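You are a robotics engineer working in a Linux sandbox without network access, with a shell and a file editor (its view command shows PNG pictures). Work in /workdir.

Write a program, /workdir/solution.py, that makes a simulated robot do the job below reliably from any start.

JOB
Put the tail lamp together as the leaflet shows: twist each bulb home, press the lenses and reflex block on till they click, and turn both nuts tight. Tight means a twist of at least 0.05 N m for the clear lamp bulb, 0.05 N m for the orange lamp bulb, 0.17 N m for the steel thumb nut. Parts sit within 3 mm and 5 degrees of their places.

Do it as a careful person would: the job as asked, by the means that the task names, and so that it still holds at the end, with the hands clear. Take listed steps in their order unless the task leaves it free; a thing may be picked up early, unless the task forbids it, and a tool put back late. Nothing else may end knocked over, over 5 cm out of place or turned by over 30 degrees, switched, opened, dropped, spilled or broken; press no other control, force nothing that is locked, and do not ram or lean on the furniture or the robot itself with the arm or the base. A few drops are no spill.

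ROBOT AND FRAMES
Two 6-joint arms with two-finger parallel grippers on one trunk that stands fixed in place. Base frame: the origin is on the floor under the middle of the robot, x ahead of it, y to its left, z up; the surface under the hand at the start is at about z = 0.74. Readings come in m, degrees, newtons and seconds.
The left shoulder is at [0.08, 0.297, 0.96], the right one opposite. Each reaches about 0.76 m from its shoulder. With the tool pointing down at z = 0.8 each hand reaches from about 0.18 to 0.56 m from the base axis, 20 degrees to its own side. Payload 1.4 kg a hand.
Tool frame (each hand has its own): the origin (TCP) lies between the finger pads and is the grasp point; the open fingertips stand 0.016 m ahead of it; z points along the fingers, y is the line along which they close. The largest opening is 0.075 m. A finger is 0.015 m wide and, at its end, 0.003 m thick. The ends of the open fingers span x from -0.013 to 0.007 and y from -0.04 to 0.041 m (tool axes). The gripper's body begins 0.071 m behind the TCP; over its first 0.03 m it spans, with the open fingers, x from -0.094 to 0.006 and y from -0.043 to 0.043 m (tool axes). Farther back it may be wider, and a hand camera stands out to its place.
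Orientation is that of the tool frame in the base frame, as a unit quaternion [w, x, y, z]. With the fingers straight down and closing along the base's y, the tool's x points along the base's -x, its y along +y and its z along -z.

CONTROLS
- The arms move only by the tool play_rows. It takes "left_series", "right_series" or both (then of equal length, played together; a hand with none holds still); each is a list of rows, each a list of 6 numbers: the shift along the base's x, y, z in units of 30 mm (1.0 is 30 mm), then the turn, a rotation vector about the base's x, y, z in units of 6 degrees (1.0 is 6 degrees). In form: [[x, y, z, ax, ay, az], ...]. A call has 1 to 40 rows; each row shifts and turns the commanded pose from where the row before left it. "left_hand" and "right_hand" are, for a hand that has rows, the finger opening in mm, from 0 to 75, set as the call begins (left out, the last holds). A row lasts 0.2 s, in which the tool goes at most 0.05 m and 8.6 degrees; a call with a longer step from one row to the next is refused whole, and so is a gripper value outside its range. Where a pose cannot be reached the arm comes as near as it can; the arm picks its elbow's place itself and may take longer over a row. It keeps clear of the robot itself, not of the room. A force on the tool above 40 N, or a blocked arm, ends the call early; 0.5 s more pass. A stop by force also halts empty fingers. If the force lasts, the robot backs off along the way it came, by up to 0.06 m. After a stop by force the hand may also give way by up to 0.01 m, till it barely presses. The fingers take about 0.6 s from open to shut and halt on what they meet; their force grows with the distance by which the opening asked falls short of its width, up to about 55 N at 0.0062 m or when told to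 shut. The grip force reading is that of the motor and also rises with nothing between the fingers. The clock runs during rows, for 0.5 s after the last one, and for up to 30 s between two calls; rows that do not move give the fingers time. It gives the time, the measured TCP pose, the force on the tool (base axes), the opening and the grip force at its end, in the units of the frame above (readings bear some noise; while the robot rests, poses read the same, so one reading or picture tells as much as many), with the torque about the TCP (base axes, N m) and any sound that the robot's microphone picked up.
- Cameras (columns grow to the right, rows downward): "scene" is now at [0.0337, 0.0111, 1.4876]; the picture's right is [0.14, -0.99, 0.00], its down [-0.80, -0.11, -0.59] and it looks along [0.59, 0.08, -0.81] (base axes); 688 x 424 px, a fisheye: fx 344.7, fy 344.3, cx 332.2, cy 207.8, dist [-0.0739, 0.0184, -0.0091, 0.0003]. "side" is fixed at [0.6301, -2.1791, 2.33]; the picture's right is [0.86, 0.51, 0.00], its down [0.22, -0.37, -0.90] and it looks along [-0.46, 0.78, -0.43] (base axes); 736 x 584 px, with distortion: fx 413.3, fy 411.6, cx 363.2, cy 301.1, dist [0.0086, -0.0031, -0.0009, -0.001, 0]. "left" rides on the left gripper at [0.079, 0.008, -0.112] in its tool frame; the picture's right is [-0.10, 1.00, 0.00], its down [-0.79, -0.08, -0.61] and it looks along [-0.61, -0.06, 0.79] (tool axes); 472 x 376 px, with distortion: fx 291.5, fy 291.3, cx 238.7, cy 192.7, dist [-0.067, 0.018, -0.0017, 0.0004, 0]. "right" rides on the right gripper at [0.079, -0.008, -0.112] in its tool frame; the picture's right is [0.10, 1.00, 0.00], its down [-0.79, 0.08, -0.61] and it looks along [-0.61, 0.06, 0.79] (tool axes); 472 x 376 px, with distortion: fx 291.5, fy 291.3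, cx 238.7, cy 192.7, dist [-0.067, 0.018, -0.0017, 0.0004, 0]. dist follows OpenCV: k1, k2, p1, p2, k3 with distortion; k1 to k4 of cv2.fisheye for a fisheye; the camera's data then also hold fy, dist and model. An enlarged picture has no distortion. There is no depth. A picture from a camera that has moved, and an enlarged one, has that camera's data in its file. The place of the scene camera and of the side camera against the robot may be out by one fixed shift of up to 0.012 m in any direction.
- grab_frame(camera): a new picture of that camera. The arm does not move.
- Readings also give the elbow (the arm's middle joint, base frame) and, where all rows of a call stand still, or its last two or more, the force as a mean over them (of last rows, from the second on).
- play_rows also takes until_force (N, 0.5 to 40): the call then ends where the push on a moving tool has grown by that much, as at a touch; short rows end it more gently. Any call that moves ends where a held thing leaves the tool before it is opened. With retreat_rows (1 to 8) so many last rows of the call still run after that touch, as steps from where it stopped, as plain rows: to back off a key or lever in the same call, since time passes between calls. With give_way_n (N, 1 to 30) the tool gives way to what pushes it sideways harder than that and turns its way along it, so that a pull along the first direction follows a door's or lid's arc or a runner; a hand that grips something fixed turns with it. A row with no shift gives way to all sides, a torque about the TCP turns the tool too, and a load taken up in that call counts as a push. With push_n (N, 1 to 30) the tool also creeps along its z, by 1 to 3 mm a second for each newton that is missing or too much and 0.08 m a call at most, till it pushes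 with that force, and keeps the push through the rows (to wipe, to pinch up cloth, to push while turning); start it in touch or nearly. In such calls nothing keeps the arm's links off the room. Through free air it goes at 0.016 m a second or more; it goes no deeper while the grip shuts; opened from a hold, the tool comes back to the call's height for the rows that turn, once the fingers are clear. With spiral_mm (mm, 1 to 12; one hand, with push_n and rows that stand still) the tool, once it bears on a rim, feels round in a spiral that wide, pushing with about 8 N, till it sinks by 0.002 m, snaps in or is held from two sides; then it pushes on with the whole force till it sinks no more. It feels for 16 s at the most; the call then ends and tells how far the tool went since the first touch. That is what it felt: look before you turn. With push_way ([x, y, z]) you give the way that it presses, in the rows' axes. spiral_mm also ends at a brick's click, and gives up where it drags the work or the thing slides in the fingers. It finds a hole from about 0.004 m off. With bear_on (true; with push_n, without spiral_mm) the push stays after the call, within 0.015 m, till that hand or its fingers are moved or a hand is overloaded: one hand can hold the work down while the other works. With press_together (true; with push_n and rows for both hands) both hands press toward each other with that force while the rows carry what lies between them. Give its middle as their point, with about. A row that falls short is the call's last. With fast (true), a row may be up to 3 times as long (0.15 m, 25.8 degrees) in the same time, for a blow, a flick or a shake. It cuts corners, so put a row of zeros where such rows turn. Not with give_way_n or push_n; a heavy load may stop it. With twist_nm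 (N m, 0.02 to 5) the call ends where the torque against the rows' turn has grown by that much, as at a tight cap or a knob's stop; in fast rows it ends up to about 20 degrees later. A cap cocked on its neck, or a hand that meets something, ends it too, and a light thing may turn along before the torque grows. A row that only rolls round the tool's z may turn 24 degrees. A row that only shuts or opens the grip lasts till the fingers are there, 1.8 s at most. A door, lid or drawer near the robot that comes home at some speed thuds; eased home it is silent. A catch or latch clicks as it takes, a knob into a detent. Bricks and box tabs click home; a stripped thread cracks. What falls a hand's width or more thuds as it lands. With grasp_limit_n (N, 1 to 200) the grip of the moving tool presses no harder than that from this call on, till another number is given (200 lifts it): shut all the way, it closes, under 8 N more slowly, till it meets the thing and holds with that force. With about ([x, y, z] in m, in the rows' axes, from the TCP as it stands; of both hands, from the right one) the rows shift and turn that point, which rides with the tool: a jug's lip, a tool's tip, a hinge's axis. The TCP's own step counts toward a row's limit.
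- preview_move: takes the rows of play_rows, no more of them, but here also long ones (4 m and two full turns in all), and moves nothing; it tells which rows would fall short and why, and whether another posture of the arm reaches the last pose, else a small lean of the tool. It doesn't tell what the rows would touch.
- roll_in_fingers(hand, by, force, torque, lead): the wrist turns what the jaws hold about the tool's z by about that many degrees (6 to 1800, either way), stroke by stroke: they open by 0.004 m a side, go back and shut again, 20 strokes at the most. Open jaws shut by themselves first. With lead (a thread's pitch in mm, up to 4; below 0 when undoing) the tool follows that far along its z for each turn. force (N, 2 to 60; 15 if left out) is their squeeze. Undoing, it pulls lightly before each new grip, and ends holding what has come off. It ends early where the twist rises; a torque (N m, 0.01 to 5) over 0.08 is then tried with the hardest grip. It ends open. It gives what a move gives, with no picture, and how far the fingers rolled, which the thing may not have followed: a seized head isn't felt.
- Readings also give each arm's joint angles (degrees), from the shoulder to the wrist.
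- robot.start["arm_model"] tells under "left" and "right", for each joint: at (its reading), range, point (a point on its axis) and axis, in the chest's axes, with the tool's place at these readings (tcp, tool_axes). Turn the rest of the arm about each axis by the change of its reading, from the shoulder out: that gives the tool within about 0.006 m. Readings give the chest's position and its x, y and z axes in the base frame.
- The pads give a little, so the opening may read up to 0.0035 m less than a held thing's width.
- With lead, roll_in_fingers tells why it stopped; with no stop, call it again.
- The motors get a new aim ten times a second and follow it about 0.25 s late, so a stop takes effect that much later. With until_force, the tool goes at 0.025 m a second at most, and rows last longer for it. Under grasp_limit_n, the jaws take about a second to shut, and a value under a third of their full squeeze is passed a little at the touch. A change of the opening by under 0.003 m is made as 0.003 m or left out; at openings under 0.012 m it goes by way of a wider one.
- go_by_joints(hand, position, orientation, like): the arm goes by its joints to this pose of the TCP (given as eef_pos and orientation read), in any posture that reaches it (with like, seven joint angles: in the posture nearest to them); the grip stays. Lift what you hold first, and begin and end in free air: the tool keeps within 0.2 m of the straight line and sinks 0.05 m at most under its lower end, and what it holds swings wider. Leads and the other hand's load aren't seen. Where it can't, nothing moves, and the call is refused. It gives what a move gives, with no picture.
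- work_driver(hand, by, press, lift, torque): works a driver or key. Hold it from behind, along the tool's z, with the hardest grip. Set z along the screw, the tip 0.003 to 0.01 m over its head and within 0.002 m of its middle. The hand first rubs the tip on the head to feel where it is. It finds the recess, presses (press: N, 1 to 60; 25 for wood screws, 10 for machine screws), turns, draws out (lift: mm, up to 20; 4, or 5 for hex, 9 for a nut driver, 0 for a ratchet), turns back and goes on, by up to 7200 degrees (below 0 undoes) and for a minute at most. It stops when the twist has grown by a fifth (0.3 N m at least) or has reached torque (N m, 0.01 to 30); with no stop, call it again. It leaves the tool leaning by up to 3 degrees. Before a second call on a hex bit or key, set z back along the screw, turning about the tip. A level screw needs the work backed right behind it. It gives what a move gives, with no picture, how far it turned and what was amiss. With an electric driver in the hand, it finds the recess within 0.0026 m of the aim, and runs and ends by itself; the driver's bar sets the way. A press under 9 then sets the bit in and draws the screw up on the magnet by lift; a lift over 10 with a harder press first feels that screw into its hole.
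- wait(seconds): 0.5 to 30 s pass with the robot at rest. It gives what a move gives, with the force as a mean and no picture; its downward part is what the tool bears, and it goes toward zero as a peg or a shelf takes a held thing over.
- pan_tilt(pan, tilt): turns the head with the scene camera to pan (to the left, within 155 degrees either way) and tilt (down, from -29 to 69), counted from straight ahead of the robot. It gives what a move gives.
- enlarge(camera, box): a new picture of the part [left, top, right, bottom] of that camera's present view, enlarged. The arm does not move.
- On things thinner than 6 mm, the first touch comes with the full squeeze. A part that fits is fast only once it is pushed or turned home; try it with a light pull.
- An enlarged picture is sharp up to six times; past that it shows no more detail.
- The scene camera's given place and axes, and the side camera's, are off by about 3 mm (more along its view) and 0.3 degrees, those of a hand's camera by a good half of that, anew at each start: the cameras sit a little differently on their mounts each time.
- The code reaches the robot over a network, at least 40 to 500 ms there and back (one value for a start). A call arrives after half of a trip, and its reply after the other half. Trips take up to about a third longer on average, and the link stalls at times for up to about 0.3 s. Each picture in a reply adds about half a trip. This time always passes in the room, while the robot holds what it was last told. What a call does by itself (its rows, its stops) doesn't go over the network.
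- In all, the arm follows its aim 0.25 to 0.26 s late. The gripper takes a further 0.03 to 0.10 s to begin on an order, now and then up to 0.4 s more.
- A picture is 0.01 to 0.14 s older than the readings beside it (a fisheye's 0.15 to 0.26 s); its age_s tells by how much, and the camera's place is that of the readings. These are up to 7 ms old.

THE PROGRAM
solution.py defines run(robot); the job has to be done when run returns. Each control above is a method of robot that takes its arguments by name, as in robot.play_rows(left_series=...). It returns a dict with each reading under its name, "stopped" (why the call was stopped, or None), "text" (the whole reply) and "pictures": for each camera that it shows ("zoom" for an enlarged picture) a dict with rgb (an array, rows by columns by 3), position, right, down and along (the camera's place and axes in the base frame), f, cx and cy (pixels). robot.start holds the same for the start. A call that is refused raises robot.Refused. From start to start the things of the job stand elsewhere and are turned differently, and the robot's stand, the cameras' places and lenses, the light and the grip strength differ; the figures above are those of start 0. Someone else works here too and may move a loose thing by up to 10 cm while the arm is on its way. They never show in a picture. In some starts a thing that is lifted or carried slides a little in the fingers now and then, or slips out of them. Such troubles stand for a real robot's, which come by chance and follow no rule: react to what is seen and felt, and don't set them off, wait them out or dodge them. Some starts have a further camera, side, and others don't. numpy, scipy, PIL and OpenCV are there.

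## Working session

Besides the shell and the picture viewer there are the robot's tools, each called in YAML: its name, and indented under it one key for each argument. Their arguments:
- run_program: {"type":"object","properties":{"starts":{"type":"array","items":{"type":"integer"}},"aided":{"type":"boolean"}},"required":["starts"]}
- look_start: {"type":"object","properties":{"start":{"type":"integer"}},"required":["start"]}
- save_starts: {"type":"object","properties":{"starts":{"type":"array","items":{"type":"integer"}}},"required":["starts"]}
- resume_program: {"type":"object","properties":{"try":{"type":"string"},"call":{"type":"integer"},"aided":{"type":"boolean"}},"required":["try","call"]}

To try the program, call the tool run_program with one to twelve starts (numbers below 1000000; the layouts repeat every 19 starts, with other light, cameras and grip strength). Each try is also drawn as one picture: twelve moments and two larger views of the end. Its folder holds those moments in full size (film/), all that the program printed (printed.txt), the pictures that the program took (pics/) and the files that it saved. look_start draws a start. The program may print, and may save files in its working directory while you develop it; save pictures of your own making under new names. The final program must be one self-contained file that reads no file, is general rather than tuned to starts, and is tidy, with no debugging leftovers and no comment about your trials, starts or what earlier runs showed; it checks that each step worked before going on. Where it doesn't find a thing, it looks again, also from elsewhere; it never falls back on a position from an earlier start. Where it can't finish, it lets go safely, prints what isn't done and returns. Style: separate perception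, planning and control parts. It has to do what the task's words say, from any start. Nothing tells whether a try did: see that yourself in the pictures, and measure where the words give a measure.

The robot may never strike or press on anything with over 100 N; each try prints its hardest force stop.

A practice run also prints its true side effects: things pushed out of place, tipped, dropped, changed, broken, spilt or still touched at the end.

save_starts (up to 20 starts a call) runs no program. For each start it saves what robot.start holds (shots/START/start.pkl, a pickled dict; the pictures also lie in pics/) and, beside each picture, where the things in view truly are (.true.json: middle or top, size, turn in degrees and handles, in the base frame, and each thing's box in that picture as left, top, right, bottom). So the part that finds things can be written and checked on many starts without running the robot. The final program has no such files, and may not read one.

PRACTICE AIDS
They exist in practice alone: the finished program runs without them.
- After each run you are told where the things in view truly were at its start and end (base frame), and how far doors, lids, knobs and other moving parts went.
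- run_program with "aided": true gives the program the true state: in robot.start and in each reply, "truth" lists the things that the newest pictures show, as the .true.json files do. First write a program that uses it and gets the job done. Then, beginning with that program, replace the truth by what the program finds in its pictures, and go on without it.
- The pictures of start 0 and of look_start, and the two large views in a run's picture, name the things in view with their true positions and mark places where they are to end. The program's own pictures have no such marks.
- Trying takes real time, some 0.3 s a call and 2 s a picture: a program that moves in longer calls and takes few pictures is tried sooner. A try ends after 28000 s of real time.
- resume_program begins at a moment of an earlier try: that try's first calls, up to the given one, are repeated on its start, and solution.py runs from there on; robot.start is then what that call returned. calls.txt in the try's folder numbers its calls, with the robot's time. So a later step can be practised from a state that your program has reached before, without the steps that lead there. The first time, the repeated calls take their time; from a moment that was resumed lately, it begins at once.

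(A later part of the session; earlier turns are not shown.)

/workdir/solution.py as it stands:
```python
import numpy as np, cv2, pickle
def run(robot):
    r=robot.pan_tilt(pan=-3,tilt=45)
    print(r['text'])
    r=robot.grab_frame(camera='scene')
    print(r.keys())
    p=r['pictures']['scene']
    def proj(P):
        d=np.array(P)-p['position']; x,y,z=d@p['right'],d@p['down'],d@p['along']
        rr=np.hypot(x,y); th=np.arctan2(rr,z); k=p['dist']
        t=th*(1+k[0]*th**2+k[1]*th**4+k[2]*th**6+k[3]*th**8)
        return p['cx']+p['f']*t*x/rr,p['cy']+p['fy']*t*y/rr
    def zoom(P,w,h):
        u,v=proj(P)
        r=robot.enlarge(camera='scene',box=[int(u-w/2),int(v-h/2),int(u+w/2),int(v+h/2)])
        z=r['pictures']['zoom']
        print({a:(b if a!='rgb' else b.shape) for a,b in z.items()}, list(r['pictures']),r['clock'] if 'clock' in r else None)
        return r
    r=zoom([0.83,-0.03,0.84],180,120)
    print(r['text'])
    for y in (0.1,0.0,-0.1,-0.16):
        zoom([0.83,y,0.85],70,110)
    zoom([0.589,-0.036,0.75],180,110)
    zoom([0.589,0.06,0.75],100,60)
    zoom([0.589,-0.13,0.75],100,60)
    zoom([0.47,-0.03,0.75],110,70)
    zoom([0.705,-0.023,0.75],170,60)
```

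View /workdir/view/a.png

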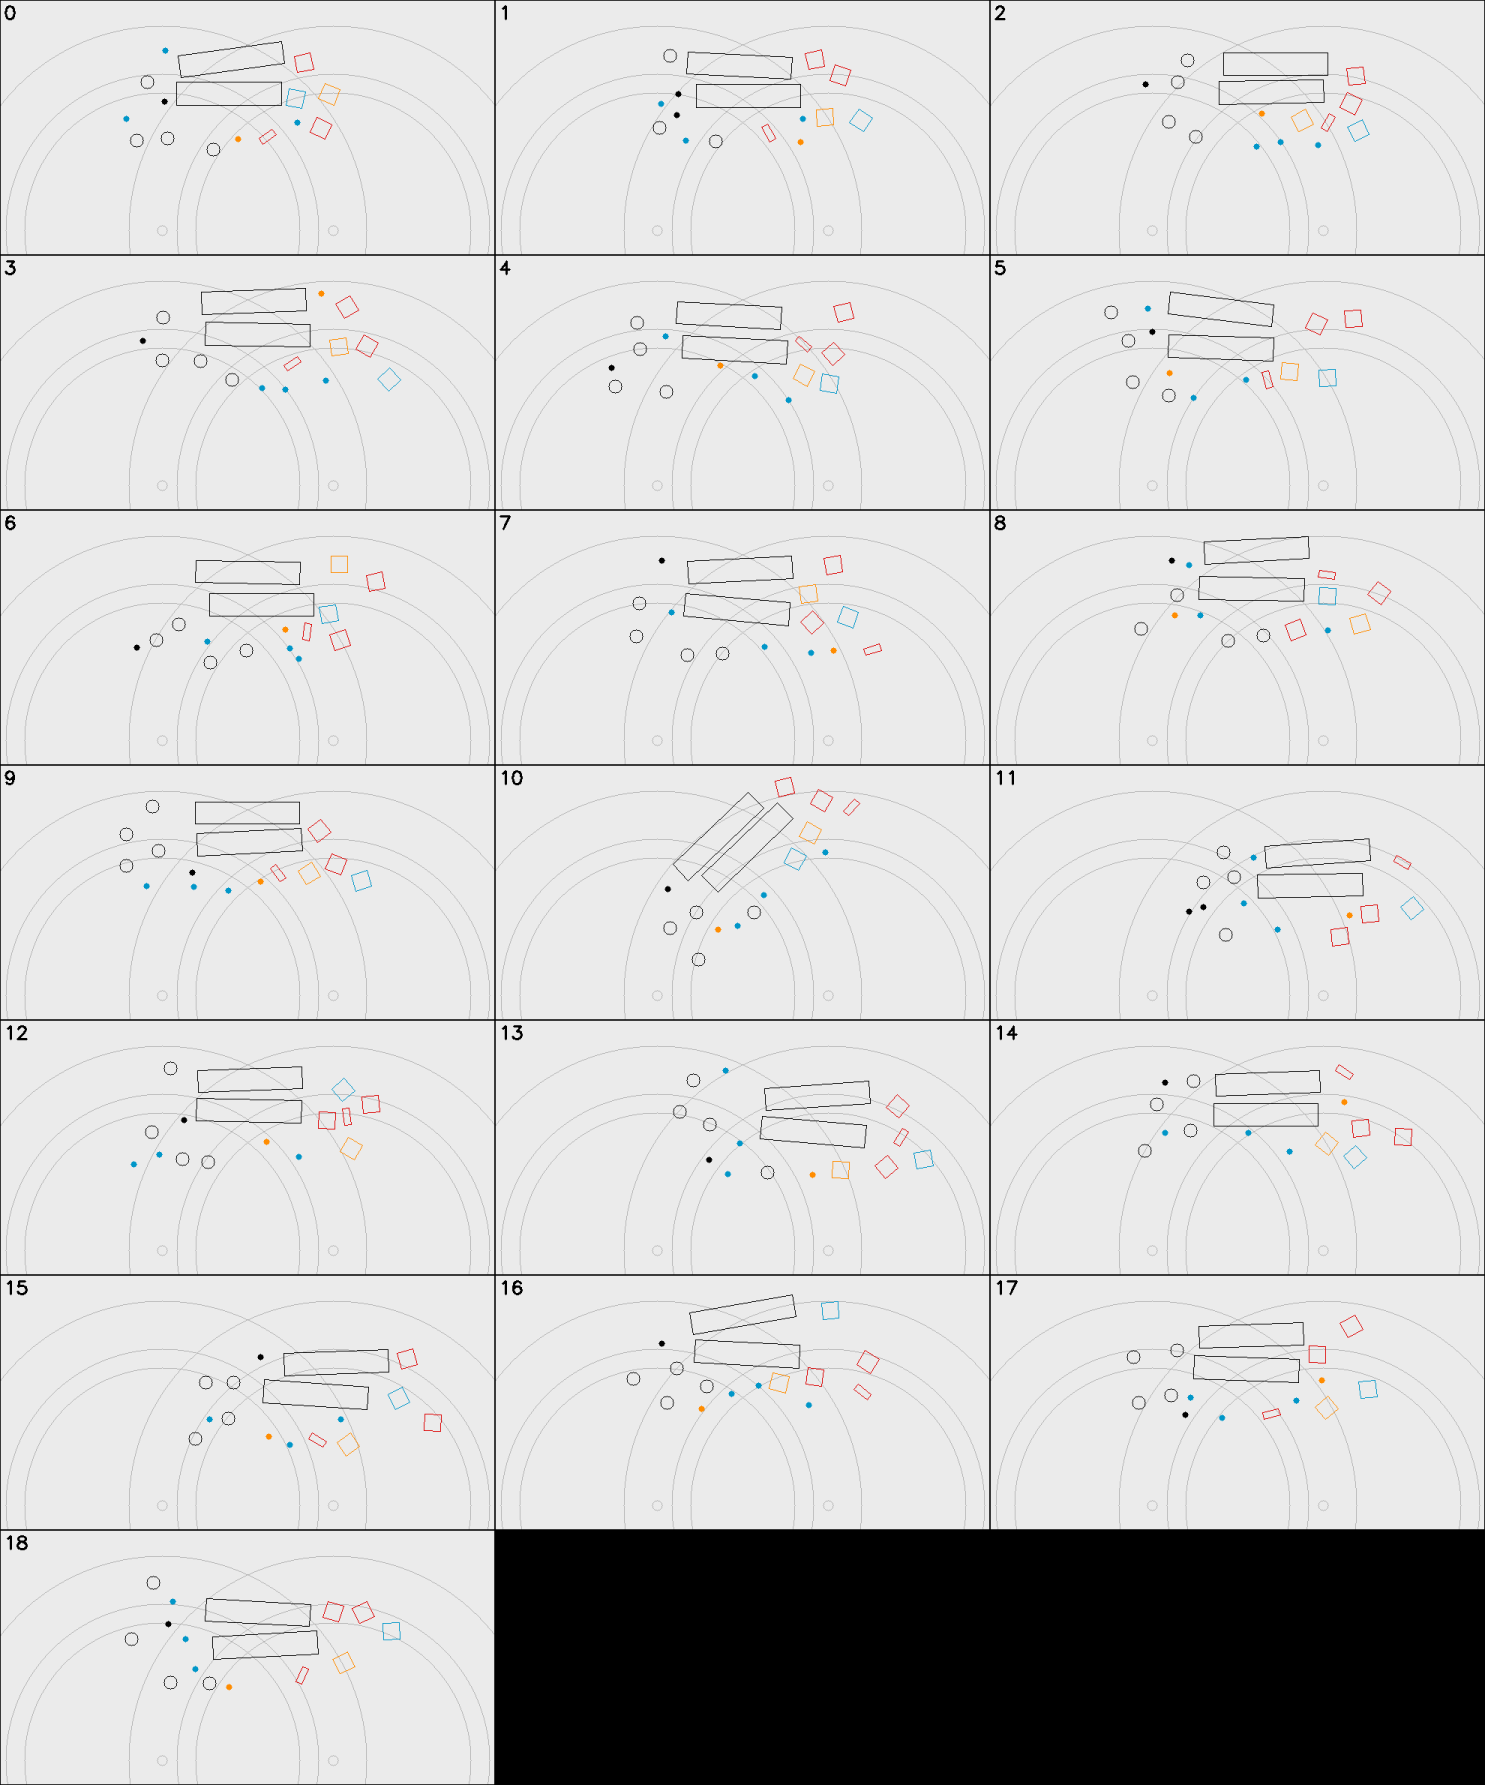

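```bash
cd /workdir && python3 - <<'E'
import pickle, numpy as np
np.set_printoptions(precision=4,suppress=True,linewidth=200)
for side in ('left','right'):
  rows=[]
  for s in range(19):
    st=pickle.load(open(f'shots/{s}/start.pkl','rb'))
    m=st['arm_model'][side]; P=np.array(m['point']); A=np.array(m['axis']); q=np.array(m['at']); T=np.array(m['tcp']); X=np.array(m['tool_axes'])
    n=A[1]; rad=np.cross(n,[0,0,1.]);
    ang=lambda v: np.degrees(np.arctan2(v@rad,v[2]))   # from vertical, forward +
    L1=P[3]-P[1]; L2=P[4]-P[3]
    d=np.cross(A[5],n); 
    if d@(P[5]-P[4])<0: d=-d
    d45=d@(P[5]-P[4]); W=P[4]+d*d45
    from scipy.spatial.transform import Rotation as Ro
    o=st[side+'_orientation']; R=Ro.from_quat([*o[1:],o[0]]).as_matrix()
    if s==0: print(R,X)
    Rm=X.T if np.abs(X.T-R).max()<np.abs(X-R).max() else X
    z=Rm[:,2]
    yaw=np.degrees(np.arctan2(rad[1],rad[0])); sg=-1 if side=='left' else 1
    sw=np.degrees(np.arcsin(z@n))
    x0=np.cross(n,d); y0=np.cross(z,x0)
    roll=np.degrees(np.arctan2(Rm[:,0]@y0,Rm[:,0]@x0))
    rows.append([(P[1]-P[0])@rad,np.linalg.norm(L1),np.linalg.norm(L2),d45,*(Rm.T@(T-W)),yaw-sg*q[0],ang(L1)-q[1],ang(L2)-q[1]-q[3],(ang(d)-q[1]-q[3]-q[4]+180)%360-180,sw,q[5]-90,roll,q[6],*(T+st['chest position']-np.array(st[side+'_eef_pos']))])
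  rows=np.array(rows); print(rows[:4]); print(rows.mean(0)); print(rows.std(0))
E
```

```text
[[-0.9998  0.0001 -0.018 ]
 [-0.0001  1.      0.01  ]
 [ 0.018   0.01   -0.9998]] [[-0.9998 -0.0008  0.018 ]
 [-0.0006  0.9999  0.011 ]
 [-0.018   0.011  -0.9998]]
[[  0.02     0.264    0.2522   0.074    0.044    0.       0.1663  -0.0001   0.0009 -13.7785  -0.0041   0.4786   0.48    -8.1451   8.15    -0.0002   0.      -0.0002]
 [  0.02     0.264    0.2523   0.074    0.044    0.       0.1663   0.0003   0.0011 -13.7731  -0.0066   0.3015   0.3    -26.8658  26.86    -0.0001  -0.0001   0.0002]
 [  0.02     0.264    0.2522   0.074    0.044   -0.       0.1663   0.0038  -0.013  -13.7753  -0.0045   0.3268   0.33    25.2924 -25.29     0.0001  -0.0002   0.0002]
 [  0.02     0.264    0.2523   0.074    0.044   -0.0001   0.1663  -0.0017   0.0007 -13.7533   0.0057   0.9601   0.96    29.7008 -29.7      0.0002  -0.       0.    ]]
[  0.02     0.264    0.2522   0.074    0.044    0.       0.1663   0.0006   0.0008 -13.7659   0.001    0.4263   0.4263   6.6664  -6.6658  -0.      -0.      -0.    ]
[ 0.      0.      0.      0.      0.      0.      0.      0.0034  0.008   0.0089  0.0055  0.6061  0.6052 27.9512 27.9521  0.0001  0.0001  0.0001]
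[[-1.    -0.002  0.002]
 [-0.002  1.     0.008]
 [-0.002  0.008 -1.   ]] [[-1.     -0.0026 -0.0025]
 [-0.0026  1.      0.0063]
 [ 0.0025  0.0063 -1.    ]]
[[  0.02     0.264    0.2523   0.074    0.044   -0.0001   0.1663   0.0027  -0.0003 -13.7749  -0.0066   0.2084  -0.21    35.7545  35.75     0.0001   0.0002   0.    ]
 [  0.02     0.264    0.2522   0.074    0.0442  -0.       0.1662  -0.0029  -0.0059 -13.7449  -0.0031   0.3505  -0.38    20.6863  20.68    -0.0003  -0.0001   0.0003]
 [  0.02     0.264    0.2523   0.074    0.044   -0.       0.1664   0.0006  -0.0186 -13.7683   0.0038   0.3305  -0.33    17.6943  17.69     0.0002   0.0001  -0.0001]
 [  0.02     0.264    0.2523   0.074    0.044   -0.       0.1663  -0.0021  -0.0108 -13.7422   0.0025  -0.3249   0.33   -36.3652 -36.36     0.0004   0.      -0.0002]]
[  0.02     0.264    0.2523   0.074    0.044   -0.       0.1663   0.0003  -0.0041 -13.7568   0.0006  -0.1831   0.1826   0.998    0.9963   0.0001   0.      -0.    ]
[ 0.      0.      0.      0.      0.0001  0.      0.      0.0035  0.0096  0.0105  0.0053  0.603   0.6032 26.0082 26.0053  0.0002  0.0001  0.0002]
```

```bash
cd /workdir && mkdir -p src exp && cat > src/a_geometry.py <<'E'
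import itertools
from dataclasses import dataclass, field

import cv2
import numpy as np
from scipy import ndimage
from scipy.spatial.transform import Rotation

# =============================================================================
# Geometry: poses are 4 x 4 matrices, lengths are in metres, angles in radians
# =============================================================================

MM = 0.001
DEG = np.pi / 180
EX, EY, EZ = np.eye(3)
SIDES = ("left", "right")


def unit(vector):
    return np.asarray(vector, float) / max(np.linalg.norm(vector), 1e-12)


def turn(vector):
    """Rotation matrix of a rotation vector."""
    return cv2.Rodrigues(np.asarray(vector, float))[0]


def turn_vector(matrix):
    return Rotation.from_matrix(matrix).as_rotvec()


def pose(position=(0, 0, 0), rotation=None):
    result = np.eye(4)
    result[:3, 3] = position
    if rotation is not None:
        result[:3, :3] = rotation
    return result


def inverse(frame):
    return pose(-frame[:3, :3].T @ frame[:3, 3], frame[:3, :3].T)


def carry(frame, points):
    """Points of a frame, given in that frame's parent."""
    return np.asarray(points, float) @ frame[:3, :3].T + frame[:3, 3]


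def shifted(frame, shift):
    return pose(frame[:3, 3] + shift, frame[:3, :3])


def turned(frame, vector, centre=None):
    """The frame turned by a rotation vector about a point (by default its origin)."""
    centre = frame[:3, 3] if centre is None else centre
    rotation = turn(vector)
    return pose(centre + rotation @ (frame[:3, 3] - centre), rotation @ frame[:3, :3])


def difference(goal, frame):
    """Shift and rotation vector that lead from a frame to a goal."""
    return goal[:3, 3] - frame[:3, 3], turn_vector(goal[:3, :3] @ frame[:3, :3].T)


def heading(frame):
    return np.arctan2(frame[1, 0], frame[0, 0])


def wrap(angle, period=2 * np.pi):
    return (angle + period / 2) % period - period / 2


def angle_between(first, second):
    return np.arccos(np.clip(unit(first) @ unit(second), -1, 1))


class Kinematics:
    """Closed-form model of an arm. Joints: yaw, shoulder, elbow, pitch, swing, roll."""

    OUTSET, UPPER, FORE, WRIST = 0.02, 0.264, 0.25225, 0.074
    FORE_BEND = -13.76 * DEG
    TOOL = np.array([0.044, 0.0, 0.1663])
    LOW = np.array([-140.0, -86, 12, -87, -86, -116]) * DEG
    HIGH = np.array([140.0, 116, 172, 87, 86, 116]) * DEG

    def __init__(self, side):
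        self.mirror = 1.0 if side == "left" else -1.0
        self.root = np.array([0.06, 0.3 * self.mirror, 0.96])

    def from_reading(self, angles):
        yaw, shoulder, _, elbow, pitch, swing, roll = np.asarray(angles) * DEG
        return np.array([-self.mirror * yaw, shoulder, elbow, pitch,
                         self.mirror * (swing - np.pi / 2), -self.mirror * roll])

    def chain(self, joints):
        """Tool pose, and a point and the axis of each joint."""
        yaw, shoulder, elbow, pitch, swing, roll = joints
        out = np.array([np.cos(yaw), np.sin(yaw), 0.0])
        across = np.array([-out[1], out[0], 0.0])

        def ray(angle):
            return np.sin(angle) * out + np.cos(angle) * EZ

        lead = ray(shoulder + elbow + pitch)
        hinge = ray(shoulder + elbow + pitch + np.pi / 2)
        points = np.cumsum([self.root, self.OUTSET * out, self.UPPER * ray(shoulder),
                            self.FORE * ray(shoulder + elbow + self.FORE_BEND),
                            self.WRIST * lead, np.zeros(3)], axis=0)
        z = np.cos(swing) * lead + np.sin(swing) * across
        level = np.cos(swing) * across - np.sin(swing) * lead
        rotation = np.stack([np.cos(roll) * hinge + np.sin(roll) * level,
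                             np.cos(roll) * level - np.sin(roll) * hinge, z], axis=1)
        axes = np.array([EZ, across, across, across, -hinge, z])
        return pose(points[5] + rotation @ self.TOOL, rotation), points, axes

    def forward(self, joints):
        return self.chain(joints)[0]

    def jacobian(self, joints):
        tool, points, axes = self.chain(joints)
        return np.hstack([np.cross(axes, tool[:3, 3] - points), axes]).T

    def solve(self, tools):
        """Joints for one pose or a stack of poses, and their room to the limits (below 0: unreachable)."""
        rotation = tools[..., :3, :3]
        x, z = rotation[..., 0], rotation[..., 2]
        wrist = tools[..., :3, 3] - rotation @ self.TOOL - self.root
        yaw = np.arctan2(wrist[..., 1], wrist[..., 0])
        cos, sin = np.cos(yaw), np.sin(yaw)
        swing = np.arcsin(np.clip(z[..., 1] * cos - z[..., 0] * sin, -1, 1))
        lead = np.arctan2(z[..., 0] * cos + z[..., 1] * sin, z[..., 2]) % (2 * np.pi)
        hinge = np.stack([np.cos(lead) * cos, np.cos(lead) * sin, -np.sin(lead)], axis=-1)
        roll = np.arctan2(-np.sum(rotation[..., 1] * hinge, -1), np.sum(x * hinge, -1))
        out = np.hypot(wrist[..., 0], wrist[..., 1]) - self.OUTSET - self.WRIST * np.sin(lead)
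        up = wrist[..., 2] - self.WRIST * np.cos(lead)
        span = np.hypot(out, up)
        bend = np.arccos(np.clip((span ** 2 - self.UPPER ** 2 - self.FORE ** 2)
                                 / (2 * self.UPPER * self.FORE), -1, 1))
        shoulder = np.arctan2(out, up) - np.arctan2(self.FORE * np.sin(bend),
                                                    self.UPPER + self.FORE * np.cos(bend))
        elbow = bend - self.FORE_BEND
        joints = np.stack([yaw, shoulder, elbow, lead - shoulder - elbow, swing, roll], axis=-1)
        room = np.minimum(joints - self.LOW, self.HIGH - joints).min(axis=-1)
        stretch = np.minimum(self.UPPER + self.FORE - span, 0) * 10
        return joints, np.minimum(room, (bend - 20 * DEG) / 2 + stretch)
E
cat > dev/build.py <<'E'
import sys,glob
# usage: build.py [files...]: concatenates into solution.py
fs=sys.argv[1:] or sorted(glob.glob('/workdir/src/*.py'))
open('/workdir/solution.py','w').write('\n\n\n'.join(open(f).read().strip('\n') for f in fs)+'\n')
compile(open('/workdir/solution.py').read(),'s','exec')
E
cat > exp/e1.py <<'E'
import os, time, pickle
np.set_printoptions(precision=2,suppress=True,linewidth=200)
def rd(r,s):
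    o=r[s+'_orientation']; return pose(r[s+'_eef_pos'],Rotation.from_quat([*o[1:],o[0]]).as_matrix())
def run(robot):
    print(os.getcwd(), os.listdir('.'))
    K={s:Kinematics(s) for s in SIDES}
    r=robot.start; s='left'
    cmd=rd(r,s)
    def show(tag):
        T=rd(r,s); d,w=difference(T,cmd); q=K[s].from_reading(r[s+'_joint angles']); d2,w2=difference(K[s].forward(q),T)
        print(tag,r['clock'],'err',d*1e3,w/DEG,'qerr',(q-K[s].solve(cmd)[0])/DEG,'F',r[s+'_ft_force'],r[s+'_wrist_torque'],'fk %.2f %.2f'%(np.linalg.norm(d2)*1e3,np.linalg.norm(w2)/DEG),r['stopped'],list(r['pictures']))
    def mv(goal,n=None,tag='',**kw):
        nonlocal r,cmd
        d,w=difference(goal,cmd)
        n=n or int(max(1,np.ceil(max(np.linalg.norm(d)/.02,np.linalg.norm(w)/DEG/5))))
        t=time.time()
        r=robot.play_rows(**{s+'_series':[list(np.r_[d/.03,w/DEG/6]/n)]*n},**kw)
        cmd=goal; show(tag+' %.2fs'%(time.time()-t))
    down=np.diag([-1.,1,-1])
    show('start')
    mv(pose([.45,.15,.86],down),tag='go')
    print(r['text']); print(r.keys())
    for i in range(3): mv(cmd,tag='still')
    for ax in (EX,EY,EZ):
        for i in range(8): mv(shifted(cmd,ax*.001),tag='+')
        for i in range(8): mv(shifted(cmd,-ax*.001),tag='-')
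    mv(shifted(cmd,EZ*.05),tag='up');mv(shifted(cmd,-EZ*.05),tag='down')
    mv(shifted(cmd,-EX*.05),tag='back');mv(shifted(cmd,EX*.05),tag='fwd')
    for i in range(3):
        t=time.time(); g=robot.grab_frame(camera='left'); print('grab',time.time()-t,g['text'],g['taken'])
        t=time.time(); g=robot.enlarge(camera='left',box=[140,90,340,290]); print('enl',time.time()-t,g['text'],g['pictures']['zoom']['rgb'].shape)
    t=time.time(); r=robot.wait(seconds=10); show('wait %.2f'%(time.time()-t))
    print(robot.preview_move(left_series=[[10,0,0,0,0,0]])['text'])
E
python3 dev/build.py src/a_geometry.py exp/e1.py
```

```text
(no output)
```

run_program:
  starts: [0]

```text
start 0: the program ran to its end; ended at 79 s after 64 calls; force stops 0; side effects: none; picture: runs/003_start0/film.png
truly, at the start (base frame, m): lamp back plate middle [0.54, 0.065, 0.758], turned -90.0 degrees; lamp reflector middle [0.374, 0.387, 0.751], turned -94.0 degrees; lamp reflector middle [0.382, 0.281, 0.751], turned 2.0 degrees; lamp reflector middle [0.58, 0.351, 0.751], turned 130.0 degrees; lamp reflector middle [0.343, 0.119, 0.751], turned -39.0 degrees; lamp rim middle [0.659, 0.056, 0.746], turned -82.0 degrees; clear lamp bulb middle [0.438, -0.174, 0.751], turned -147.0 degrees; orange lamp bulb middle [0.38, 0.033, 0.751], turned -90.0 degrees; clear lamp bulb middle [0.69, 0.289, 0.751], turned 56.0 degrees; clear lamp bulb middle [0.452, 0.425, 0.751], turned 146.0 degrees; red lens middle [0.418, -0.258, 0.769], turned 64.0 degrees; orange lens middle [0.538, -0.288, 0.769], turned 67.0 degrees; clear lens middle [0.522, -0.169, 0.769], turned 79.0 degrees; red lens middle [0.648, -0.198, 0.769], turned -168.0 degrees; red reflex block middle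 [0.389, -0.07, 0.753], turned -144.0 degrees; steel thumb nut middle [0.512, 0.292, 0.748], turned -28.0 degrees
truly, at the end (base frame, m): lamp back plate middle [0.54, 0.065, 0.758], turned -90.0 degrees; lamp reflector middle [0.374, 0.387, 0.751], turned -94.0 degrees; lamp reflector middle [0.382, 0.281, 0.751], turned 2.0 degrees; lamp reflector middle [0.58, 0.351, 0.751], turned 130.0 degrees; lamp reflector middle [0.343, 0.119, 0.751], turned -39.0 degrees; lamp rim middle [0.659, 0.056, 0.746], turned -82.0 degrees; clear lamp bulb middle [0.438, -0.174, 0.751], turned -147.0 degrees; orange lamp bulb middle [0.38, 0.033, 0.751], turned -90.0 degrees; clear lamp bulb middle [0.69, 0.289, 0.751], turned 56.0 degrees; red lens middle [0.418, -0.258, 0.769], turned 64.0 degrees; orange lens middle [0.538, -0.288, 0.769], turned 67.0 degrees; clear lens middle [0.522, -0.169, 0.769], turned 79.0 degrees; red lens middle [0.648, -0.198, 0.769], turned -168.0 degrees; red reflex block middle [0.389, -0.07, 0.753], turned -144.0 degrees; steel thumb nut middle [0.512, 0.292, 0.748], turned -28.0 degrees; steel thumb nut middle [0.686, 0.393, 0.748], turned 141.0 degrees
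11] qerr [ 0.07  0.3  -0.06 -0.04  0.2   0.27] F [-0.6, 1.5, -0.3] [0.0, -0.04, -0.02] fk 0.54 0.09 None []
- 0.43s 51.5 err [ 0.5  0.7 -1.5] [ 0.23  0.11 -0.11] qerr [ 0.07  0.26 -0.22  0.06  0.2   0.17] F [1.1, 0.0, -0.1] [0.0, -0.04, 0.02] fk 0.62 0.09 None []
- 0.41s 52.6 err [ 0.7  0.7 -0.4] [ 0.23  0.11 -0.11] qerr [ 0.07  0.32 -0.48  0.26  0.2   0.17] F [-2.4, 1.4, -0.4] [0.01, 0.02, -0.05] fk 0.39 0.09 None []
- 0.42s 53.8 err [0.9 1.  0.7] [ 0.23  0.11 -0.11] qerr [ 0.07  0.28 -0.54  0.46  0.2   0.17] F [-0.4, 0.6, 1.3] [0.01, 0.02, 0.02] fk 0.52 0.03 None []
- 0.67s 54.8 err [0.9 0.5 1.4] [ 0.23  0.   -0.11] qerr [-0.03  0.14 -0.59  0.46  0.2   0.17] F [2.0, 0.3, 0.2] [0.02, -0.03, -0.01] fk 0.32 0.11 None []
- 0.43s 56.0 err [-0.2  0.8  1. ] [ 0.23  0.23 -0.11] qerr [ 0.07  0.19 -0.54  0.55  0.2   0.17] F [-5.8, 2.2, -0.9] [0.02, -0.04, -0.04] fk 0.66 0.11 None []
- 0.41s 57.1 err [1.4 0.8 1.9] [ 0.23  0.   -0.11] qerr [ 0.07  0.15 -0.8   0.65  0.2   0.17] F [7.3, -2.9, 1.0] [0.04, 0.1, 0.04] fk 0.41 0.08 None []
- 0.40s 58.1 err [0.6 0.1 2.3] [ 0.23  0.   -0.11] qerr [-0.03  0.1  -0.75  0.74  0.2   0.07] F [3.9, -0.4, 0.8] [0.03, 0.04, -0.04] fk 0.28 0.03 None []
up 0.57s 59.6 err [ 0.1  1.6 -4.8] [ 0.34  0.46 -0.11] qerr [ 0.07  0.71  0.02 -0.03  0.2   0.17] F [-3.9, 1.1, -2.0] [0.0, -0.05, 0.02] fk 0.49 0.16 None []
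down 0.95s 61.1 err [1.3 2.2 3.2] [ 0.11 -0.11  0.  ] qerr [ 0.17 -0.1  -0.65  0.64  0.2   0.17] F [-6.9, 2.2, -0.2] [0.04, 0.04, 0.08] fk 0.65 0.06 None []
back 0.60s 62.5 err [ 0.8 -0.2 -1.8] [ 0.34  0.46 -0.23] qerr [-0.06  0.74 -0.68  0.34  0.2   0.14] F [6.5, -1.7, 0.0] [0.03, 0.02, -0.07] fk 0.27 0.16 None []
fwd 0.59s 64.0 err [-2.4 -0.4  0.9] [ 0.11 -0.11  0.  ] qerr [-0.23 -0.7   1.05 -0.46  0.2  -0.23] F [-8.8, 3.6, -0.4] [-0.05, -0.09, 0.05] fk 0.29 0.06 None []
grab 0.7199232578277588 taken 
enl 0.665055513381958 1.85 times; it has an f, cx and cy of its own (376, 472, 3)
grab 0.8019263744354248 taken 
enl 0.5666117668151855 1.85 times; it has an f, cx and cy of its own (376, 472, 3)
grab 0.5921204090118408 taken 
enl 0.5391590595245361 1.85 times; it has an f, cx and cy of its own (376, 472, 3)
wait 3.79 78.3 err [-1.3 -1.2  1.1] [ 0.11 -0.46  0.  ] qerr [-0.23 -0.6   0.85 -0.56  0.2  -0.23] F [-2.2, 1.0, -1.1] [0.01, -0.04, 0.07] fk 0.56 0.11 None []
left hand would fall short: row 1 (row 1: joint 4 at its end (1 is at the shoulder); short by 0.238 m and 0.0 degrees; no clear posture reaches the last pose from here)
```

```bash
cd /workdir; cat runs/003*/printed.txt | cut -c1-230
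```

```text
/workdir/runs/003_start0 ['.link', 'solution.py', 'printed.txt', 'pics']
start 0.0 err [0. 0. 0.] [0. 0. 0.] qerr [-0.02  0.01  0.04 -0.04  0.08 -0.02] F [0.1, 0.2, 0.0] [0.02, 0.01, -0.02] fk 0.23 0.08 None ['scene', 'right', 'left', 'side']
go 1.28s 3.1 err [2.9 1.4 2.1] [ 0.23 -0.23 -0.34] qerr [ 0.17  0.4  -1.15  0.64  0.3   0.47] F [-6.8, 2.1, -1.3] [-0.03, -0.03, -0.06] fk 0.41 0.06 None []
clock: 3.1
left_eef_pos: [0.4529, 0.1514, 0.8621]
left_orientation: [0.002, 0.003, 1.0, 0.002]
left_ft_force: [-6.8, 2.1, -1.3]
left_wrist_torque: [-0.03, -0.03, -0.06]
left_opening: 0.075
left_gripper_force: 0.1
left_joint angles: [18.9, 46.6, 0.0, 66.1, 67.2, 90.3, 18.6]
left_elbow: [0.26, 0.2311, 1.1421]
right_eef_pos: [0.3253, -0.0756, 0.9578]
right_orientation: [0.002, -0.001, 1.0, 0.004]
right_ft_force: [0.0, -0.1, -0.7]
right_wrist_torque: [0.01, 0.0, 0.0]
right_opening: 0.075
right_gripper_force: 0.0
right_joint angles: [35.9, 24.3, 0.0, 80.0, 75.3, 89.8, 35.8]
right_elbow: [0.164, -0.2252, 1.201]
left joints allow a turn about the tool's z of: [140.0, -100.0]
chest position: [-0.0, -0.0, 0.96]
chest axes: [[1.0, 0.0, 0.0], [0.0, 1.0, 0.0], [0.0, 0.0, 1.0]]
head pan, tilt: [8.0, 53.7]
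dict_keys(['stopped', 'text', 'clock', 'left_eef_pos', 'left_orientation', 'left_ft_force', 'left_wrist_torque', 'left_opening', 'left_gripper_force', 'left_joint angles', 'left_elbow', 'right_eef_pos', 'right_orientation', 'right
still 0.44s 4.2 err [3.  0.9 2.3] [ 0.11 -0.34 -0.34] qerr [ 0.17  0.3  -1.05  0.54  0.2   0.37] F [-2.4, 1.5, -0.8] [0.0, 0.0, -0.02] fk 0.44 0.17 None []
still 0.41s 5.3 err [3.  0.9 2.3] [ 0.11 -0.34 -0.34] qerr [ 0.17  0.3  -1.05  0.54  0.2   0.37] F [-2.7, 1.6, 0.0] [-0.03, -0.02, 0.0] fk 0.44 0.17 None []
still 0.74s 6.4 err [3.  0.9 2.3] [ 0.11 -0.34 -0.34] qerr [ 0.17  0.3  -1.05  0.54  0.2   0.37] F [-2.8, 0.9, -1.1] [-0.04, -0.07, -0.06] fk 0.44 0.17 None []
+ 0.41s 7.5 err [2.8 1.1 1.3] [ 0.23 -0.23 -0.34] qerr [ 0.13  0.45 -1.1   0.55  0.2   0.43] F [-2.1, 1.0, -0.7] [0.01, -0.03, 0.0] fk 0.18 0.11 None []
+ 0.40s 8.5 err [1.8 1.  1.3] [ 0.23 -0.23 -0.34] qerr [ 0.09  0.2  -0.65  0.36  0.2   0.39] F [-2.1, 1.3, -0.4] [-0.02, -0.05, -0.02] fk 0.15 0.11 None []
+ 0.42s 9.6 err [2.  0.8 0.5] [ 0.11 -0.23 -0.34] qerr [ 0.04  0.24 -0.5   0.16  0.2   0.34] F [-2.7, 0.0, -0.5] [-0.02, -0.01, 0.0] fk 0.53 0.09 None []
+ 0.41s 10.6 err [1.1 1.  0.6] [ 0.11 -0.34 -0.23] qerr [ 0.   -0.12 -0.04 -0.04  0.2   0.3 ] F [-2.2, 0.6, 0.5] [-0.02, -0.03, 0.03] fk 0.59 0.11 None []
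+ 0.71s 11.7 err [1.  0.5 1.2] [ 0.11 -0.34 -0.23] qerr [-0.04  0.02 -0.28  0.06  0.2   0.26] F [-1.9, 1.9, -0.4] [-0.01, -0.05, 0.01] fk 0.51 0.11 None []
+ 0.42s 12.8 err [1.9 0.4 1.3] [ 0.11 -0.34 -0.23] qerr [ 0.02  0.16 -0.71  0.25  0.2   0.22] F [-2.4, 1.2, -0.6] [-0.01, -0.03, 0.03] fk 0.49 0.04 None []
+ 0.41s 13.8 err [ 1.6 -0.1  0.9] [ 0.23 -0.23 -0.23] qerr [-0.01  0.2  -0.64  0.24  0.2   0.19] F [-6.0, 3.0, -0.2] [-0.03, -0.03, 0.02] fk 0.28 0.11 None []
+ 0.40s 14.9 err [ 0.8 -0.3  1. ] [ 0.11 -0.34 -0.23] qerr [-0.05 -0.07 -0.17 -0.06  0.2   0.15] F [-2.0, 0.6, -0.6] [-0.04, -0.03, 0.01] fk 0.43 0.04 None []
- 0.40s 15.9 err [ 1.9 -0.7  0.8] [ 0.11 -0.34 -0.23] qerr [-0.11  0.2  -0.54  0.14  0.2   0.09] F [1.7, 0.4, 0.5] [-0.01, 0.01, -0.04] fk 0.47 0.10 None []
- 0.68s 17.0 err [ 0.8  0.6 -1. ] [ 0.11  0.23 -0.11] qerr [ 0.02  0.46 -0.51  0.25  0.1   0.12] F [-0.4, 0.1, 2.7] [0.12, 0.05, -0.05] fk 0.35 0.09 None []
- 0.40s 18.1 err [ 1.4  0.5 -0.9] [ 0.23  0.23 -0.23] qerr [ 0.06  0.62 -0.88  0.56  0.2   0.16] F [1.3, -0.7, 0.5] [0.04, 0.02, 0.0] fk 0.43 0.14 None []
- 0.40s 19.1 err [ 0.2  0.7 -2.3] [ 0.34  0.57 -0.23] qerr [ 0.    0.78 -0.74  0.56  0.2   0.2 ] F [1.9, -0.4, 0.0] [0.02, -0.01, -0.02] fk 0.20 0.08 None []
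- 0.42s 20.2 err [-0.1  0.8 -2. ] [ 0.34  0.57 -0.23] qerr [ 0.04  0.74 -0.7   0.56  0.2   0.24] F [7.5, -2.5, 0.3] [0.04, 0.04, -0.07] fk 0.47 0.08 None []
- 0.40s 21.3 err [ 0.5  2.  -2.1] [ 0.34  0.57 -0.11] qerr [ 0.19  0.8  -0.75  0.66  0.2   0.29] F [8.2, -2.6, 0.6] [0.06, 0.04, -0.03] fk 0.45 0.08 None []
- 0.69s 22.3 err [ 0.4  1.3 -2.7] [ 0.34  0.57 -0.23] qerr [ 0.03  0.95 -0.9   0.75  0.2   0.23] F [6.0, -1.7, 0.2] [0.04, 0.0, -0.05] fk 0.61 0.16 None []
- 0.42s 23.4 err [ 0.1  2.7 -1.7] [ 0.34  0.57 -0.11] qerr [ 0.27  0.7  -0.75  0.74  0.2   0.37] F [9.7, -3.1, 0.1] [0.07, 0.06, 0.0] fk 0.22 0.08 None []
+ 0.42s 24.5 err [-0.5  1.4 -2.6] [ 0.34  0.57 -0.23] qerr [ 0.05  0.79 -0.6   0.61  0.2   0.25] F [2.3, -0.8, 0.1] [0.04, 0.02, 0.0] fk 0.33 0.16 None []
+ 0.41s 25.5 err [-1.2  1.5 -2.5] [ 0.34  0.69 -0.11] qerr [ 0.03  0.58 -0.25  0.48  0.2   0.13] F [2.4, -0.8, -0.8] [0.02, 0.01, -0.01] fk 0.34 0.10 None []
+ 0.43s 26.6 err [-1.   1.7 -2.9] [0.34 0.69 0.  ] qerr [ 0.11  0.76 -0.4   0.54  0.2   0.11] F [-3.6, 0.9, 0.3] [0.04, -0.05, 0.06] fk 0.59 0.17 None []
+ 0.70s 27.7 err [-0.9  0.  -2.7] [0.34 0.69 0.  ] qerr [-0.11  0.75 -0.55  0.61  0.2  -0.11] F [2.2, -1.3, -0.6] [0.01, 0.01, 0.02] fk 0.28 0.10 None []
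+ 0.65s 28.7 err [-1.3 -0.2 -2.4] [0.34 0.57 0.  ] qerr [-0.13  0.73 -0.6   0.57  0.2  -0.13] F [1.4, -1.2, 0.2] [0.05, -0.01, 0.04] fk 0.51 0.07 None []
+ 0.42s 29.8 err [-0.7 -0.5 -2.6] [0.34 0.57 0.  ] qerr [-0.14  0.71 -0.65  0.53  0.2  -0.14] F [2.1, -1.1, -0.2] [0.03, 0.02, 0.04] fk 0.43 0.08 None []
+ 0.41s 30.9 err [-1.  -0.3 -3. ] [0.46 0.57 0.11] qerr [-0.16  0.69 -0.39  0.4   0.2  -0.16] F [1.8, -1.2, 0.0] [0.0, 0.05, 0.02] fk 0.20 0.13 None []
+ 0.42s 31.9 err [-1.1 -1.3 -3.1] [0.46 0.57 0.11] qerr [-0.28  0.78 -0.53  0.46  0.2  -0.28] F [1.4, -1.0, 0.3] [0.01, 0.07, 0.01] fk 0.10 0.13 None []
- 0.70s 33.0 err [-1.1 -0.8 -3.2] [0.46 0.57 0.  ] qerr [-0.26  0.69 -0.39  0.4   0.2  -0.26] F [1.8, -1.8, 1.0] [0.06, 0.01, 0.02] fk 0.44 0.05 None []
- 0.40s 34.1 err [-2.3 -1.1 -3.3] [ 0.46  0.46 -0.11] qerr [-0.34  0.41  0.15  0.13  0.2  -0.14] F [8.3, -2.6, 0.5] [0.04, 0.08, -0.03] fk 0.37 0.17 None []
- 0.43s 35.2 err [-2.1 -0.6 -3.2] [ 0.46  0.46 -0.23] qerr [-0.23  0.33  0.2   0.07  0.2  -0.03] F [8.2, -2.1, -0.1] [0.03, 0.1, -0.08] fk 0.30 0.09 None []
- 0.42s 36.3 err [-0.3  0.2 -1.4] [ 0.34  0.23 -0.11] qerr [-0.01  0.35 -0.15  0.11  0.2   0.09] F [0.5, -0.5, 0.0] [0.03, -0.04, -0.03] fk 0.65 0.06 None []
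- 0.40s 37.4 err [-0.4  0.8 -1.5] [ 0.34  0.23 -0.11] qerr [ 0.01  0.26 -0.    0.04  0.2   0.21] F [0.1, 0.2, 0.0] [0.04, 0.0, -0.05] fk 0.37 0.10 None []
- 0.68s 38.4 err [ 0.6  1.2 -0.7] [ 0.23  0.11 -0.11] qerr [ 0.03  0.18 -0.15  0.08  0.2   0.23] F [-1.5, 1.0, -0.2] [0.0, -0.01, -0.01] fk 0.38 0.12 None []
- 0.39s 39.5 err [0.8 0.8 0.1] [ 0.23 -0.11 -0.23] qerr [ 0.05  0.09 -0.2   0.11  0.2   0.25] F [-2.6, 1.3, -0.2] [0.04, -0.03, -0.02] fk 0.21 0.07 None []
- 0.47s 40.7 err [2.  1.4 1.4] [ 0.11 -0.34 -0.11] qerr [ 0.17  0.   -0.35  0.04  0.2   0.27] F [6.7, -1.8, 0.8] [0.07, 0.04, 0.02] fk 0.19 0.03 None []
+ 0.41s 41.8 err [1.3 1.  0. ] [ 0.11 -0.23 -0.23] qerr [ 0.07  0.05 -0.2  -0.05  0.2   0.27] F [-1.1, 0.9, -0.3] [0.02, -0.01, -0.02] fk 0.35 0.04 None []
+ 0.41s 42.9 err [1.1 1.2 0.1] [ 0.23 -0.11 -0.11] qerr [ 0.07  0.09 -0.24  0.05  0.2   0.27] F [-2.0, 0.6, 0.8] [-0.02, -0.05, 0.0] fk 0.30 0.12 None []
+ 0.69s 44.0 err [1.5 0.6 0.5] [ 0.11 -0.23 -0.23] qerr [ 0.07  0.24 -0.49  0.16  0.2   0.17] F [-2.1, 1.0, -0.8] [0.02, -0.02, -0.05] fk 0.33 0.15 None []
+ 0.42s 45.1 err [ 1.3  1.1 -0.5] [ 0.23 -0.11 -0.11] qerr [ 0.07  0.28 -0.34  0.06  0.2   0.27] F [-4.7, 0.9, 0.2] [-0.03, -0.07, 0.03] fk 0.30 0.11 None []
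+ 0.40s 46.2 err [ 1.3  0.8 -1.4] [ 0.23 -0.11 -0.11] qerr [ 0.07  0.22 -0.08 -0.14  0.2   0.17] F [-0.2, 0.5, -0.6] [0.01, 0.01, -0.02] fk 0.39 0.07 None []
+ 0.40s 47.2 err [ 1.   1.  -1.6] [ 0.23  0.   -0.11] qerr [ 0.07  0.36 -0.22 -0.04  0.2   0.27] F [-1.6, 1.2, 0.3] [-0.01, -0.02, 0.0] fk 0.18 0.09 None []
+ 0.42s 48.3 err [ 0.5  2.7 -2.2] [0.34 0.23 0.  ] qerr [ 0.27  0.3  -0.06  0.06  0.2   0.27] F [-5.3, 1.0, -1.2] [-0.02, -0.09, 0.03] fk 0.34 0.06 None []
+ 0.68s 49.4 err [ 0.6  1.2 -3.4] [ 0.23  0.11 -0.11] qerr [ 0.07  0.34  0.1  -0.24  0.2   0.27] F [-0.9, 0.8, -1.4] [0.0, -0.05, 0.02] fk 0.54 0.09 None []
- 0.39s 50.4 err [ 0.6  1.2 -2.4] [ 0.23  0.11 -0.11] qerr [ 0.07  0.3  -0.06 -0.04  0.2   0.27] F [-0.6, 1.5, -0.3] [0.0, -0.04, -0.02] fk 0.54 0.09 None []
- 0.43s 51.5 err [ 0.5  0.7 -1.5] [ 0.23  0.11 -0.11] qerr [ 0.07  0.26 -0.22  0.06  0.2   0.17] F [1.1, 0.0, -0.1] [0.0, -0.04, 0.02] fk 0.62 0.09 None []
- 0.41s 52.6 err [ 0.7  0.7 -0.4] [ 0.23  0.11 -0.11] qerr [ 0.07  0.32 -0.48  0.26  0.2   0.17] F [-2.4, 1.4, -0.4] [0.01, 0.02, -0.05] fk 0.39 0.09 None []
- 0.42s 53.8 err [0.9 1.  0.7] [ 0.23  0.11 -0.11] qerr [ 0.07  0.28 -0.54  0.46  0.2   0.17] F [-0.4, 0.6, 1.3] [0.01, 0.02, 0.02] fk 0.52 0.03 None []
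- 0.67s 54.8 err [0.9 0.5 1.4] [ 0.23  0.   -0.11] qerr [-0.03  0.14 -0.59  0.46  0.2   0.17] F [2.0, 0.3, 0.2] [0.02, -0.03, -0.01] fk 0.32 0.11 None []
- 0.43s 56.0 err [-0.2  0.8  1. ] [ 0.23  0.23 -0.11] qerr [ 0.07  0.19 -0.54  0.55  0.2   0.17] F [-5.8, 2.2, -0.9] [0.02, -0.04, -0.04] fk 0.66 0.11 None []
- 0.41s 57.1 err [1.4 0.8 1.9] [ 0.23  0.   -0.11] qerr [ 0.07  0.15 -0.8   0.65  0.2   0.17] F [7.3, -2.9, 1.0] [0.04, 0.1, 0.04] fk 0.41 0.08 None []
- 0.40s 58.1 err [0.6 0.1 2.3] [ 0.23  0.   -0.11] qerr [-0.03  0.1  -0.75  0.74  0.2   0.07] F [3.9, -0.4, 0.8] [0.03, 0.04, -0.04] fk 0.28 0.03 None []
up 0.57s 59.6 err [ 0.1  1.6 -4.8] [ 0.34  0.46 -0.11] qerr [ 0.07  0.71  0.02 -0.03  0.2   0.17] F [-3.9, 1.1, -2.0] [0.0, -0.05, 0.02] fk 0.49 0.16 None []
down 0.95s 61.1 err [1.3 2.2 3.2] [ 0.11 -0.11  0.  ] qerr [ 0.17 -0.1  -0.65  0.64  0.2   0.17] F [-6.9, 2.2, -0.2] [0.04, 0.04, 0.08] fk 0.65 0.06 None []
back 0.60s 62.5 err [ 0.8 -0.2 -1.8] [ 0.34  0.46 -0.23] qerr [-0.06  0.74 -0.68  0.34  0.2   0.14] F [6.5, -1.7, 0.0] [0.03, 0.02, -0.07] fk 0.27 0.16 None []
fwd 0.59s 64.0 err [-2.4 -0.4  0.9] [ 0.11 -0.11  0.  ] qerr [-0.23 -0.7   1.05 -0.46  0.2  -0.23] F [-8.8, 3.6, -0.4] [-0.05, -0.09, 0.05] fk 0.29 0.06 None []
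grab 0.7199232578277588 taken 
enl 0.665055513381958 1.85 times; it has an f, cx and cy of its own (376, 472, 3)
grab 0.8019263744354248 taken 
enl 0.5666117668151855 1.85 times; it has an f, cx and cy of its own (376, 472, 3)
grab 0.5921204090118408 taken 
enl 0.5391590595245361 1.85 times; it has an f, cx and cy of its own (376, 472, 3)
wait 3.79 78.3 err [-1.3 -1.2  1.1] [ 0.11 -0.46  0.  ] qerr [-0.23 -0.6   0.85 -0.56  0.2  -0.23] F [-2.2, 1.0, -1.1] [0.01, -0.04, 0.07] fk 0.56 0.11 None []
left hand would fall short: row 1 (row 1: joint 4 at its end (1 is at the shoulder); short by 0.238 m and 0.0 degrees; no clear posture reaches the last pose from here)
```

```bash
cd /workdir && cat > exp/base0.py <<'E'
import os, time, pickle, json
np.set_printoptions(precision=2,suppress=True,linewidth=200)
LOG=open('log.txt','w')
def log(*a): print(*a,file=LOG,flush=True)
def rd(r,s):
    o=r[s+'_orientation']; return pose(r[s+'_eef_pos'],Rotation.from_quat([*o[1:],o[0]]).as_matrix())
DOWN=np.diag([-1.,1,-1])
class A:
    def __init__(self,robot,s):
        self.robot=robot; self.s=s; self.r=robot.start; self.cmd=rd(self.r,s); self.K=Kinematics(s)
    @property
    def T(self): return rd(self.r,self.s)
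    def show(self,tag):
        r,s=self.r,self.s
        d,w=difference(self.T,self.cmd)
        log(tag,r['clock'],'p',self.T[:3,3]*1e3,'err',d*1e3,w/DEG,'F',r[s+'_ft_force'],r[s+'_wrist_torque'],'open',r[s+'_opening'],r[s+'_gripper_force'],r['stopped'],{k:v for k,v in r.items() if k not in self.robot.start and 'joints allow' not in k and k!='truth'})
    def mv(self,goal,n=None,tag='',hand=None,still=0,**kw):
        d,w=difference(goal,self.cmd)
        n=n or int(max(1,np.ceil(max(np.linalg.norm(d)/.03,np.linalg.norm(w)/DEG/7))))
        if hand is not None: kw[self.s+'_hand']=hand
        self.r=self.robot.play_rows(**{self.s+'_series':[list(np.r_[d/.03,w/DEG/6]/n)]*n+[[0]*6]*still},**kw)
        self.cmd=goal; self.show(tag+' room %.0f'%(self.K.solve(goal)[1]/DEG))
def project(p,P):
    d=np.array(P)-p['position']; x,y,z=d@p['right'],d@p['down'],d@p['along']
    rr=np.hypot(x,y); k=p['dist']
    if p['model']=='fisheye':
        th=np.arctan2(rr,z); t=th*(1+k[0]*th**2+k[1]*th**4+k[2]*th**6+k[3]*th**8)
    else:
        th=rr/z; t=th*(1+k[0]*th**2+k[1]*th**4)
    return p['cx']+p['f']*t*x/rr,p['cy']+p['fy']*t*y/rr
def zoom(robot,cam,p,P,w):
    u,v=project(p,P); h=w if cam=='scene' else w*376/472
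    H,W=p['rgb'].shape[:2]
    u=np.clip(u,w/2,W-w/2); v=np.clip(v,h/2,H-h/2)
    return robot.enlarge(camera=cam,box=[int(u-w/2),int(v-h/2),int(u+w/2),int(v+h/2)])
E
cat > exp/e2.py <<'E'
def run(robot):
    L=A(robot,'left'); R=A(robot,'right')
    robot.pan_tilt(pan=0,tilt=50)
    p=robot.grab_frame(camera='scene')['pictures']['scene']
    C=np.array([.38,0.0,1.0]); v=unit(p['position']-C)
    z=-EY; z=unit(z-v*(z@v))
    for name,Rm in (('side',np.stack([np.cross(v,z),v,z],1)),('side2',np.stack([np.cross(-v,z),-v,z],1)),('back',np.stack([-v,np.cross(z,-v),z],1))):
        T=pose(C+z*.07,Rm)
        log(name,L.K.solve(T)[0]/DEG,L.K.solve(T)[1]/DEG)
    L.mv(pose([.38,.15,1.05],DOWN))
    Rb=np.stack([-v,np.cross(z,-v),z],1)
    for a,op in ((0,75),(90,75),(0,25),(0,0)):
        L.mv(pose(C+z*.07,Rb@turn(EZ*a*DEG)),hand=op,still=4)
        zoom(robot,'scene',p,C-z*.03,170)
        zoom(robot,'scene',p,C+z*.04,80)
        robot.grab_frame(camera='left')
        robot.enlarge(camera='left',box=[120,70,340,245])
        log(L.T)
    L.mv(pose([.38,.15,1.0],DOWN),hand=75)
    t=json.load(open('/workdir/shots/3/pics/000_scene.true.json'))['things']
    for P,w in (([.498,.299,.751],110),([.568,.366,.748],80),([.401,-.05,.751],110),([.589,.07,.76],150)):
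        P=np.array(P); az=np.arctan2(P[1]-.3,P[0]-.06); tilt=25 if P[0]>.55 else 10
        L.mv(pose(P+[0,0,.1],turn(EZ*az)@turn(-EY*tilt*DEG)@DOWN))
        L.mv(shifted(L.cmd,-EZ*.045),still=2)
        g=robot.grab_frame(camera='left')['pictures']['left']
        zoom(robot,'left',g,P,w)
        L.mv(shifted(L.cmd,EZ*.045))
E
python3 dev/build.py src/a_geometry.py exp/base0.py exp/e2.py
```

```text
(no output)
```

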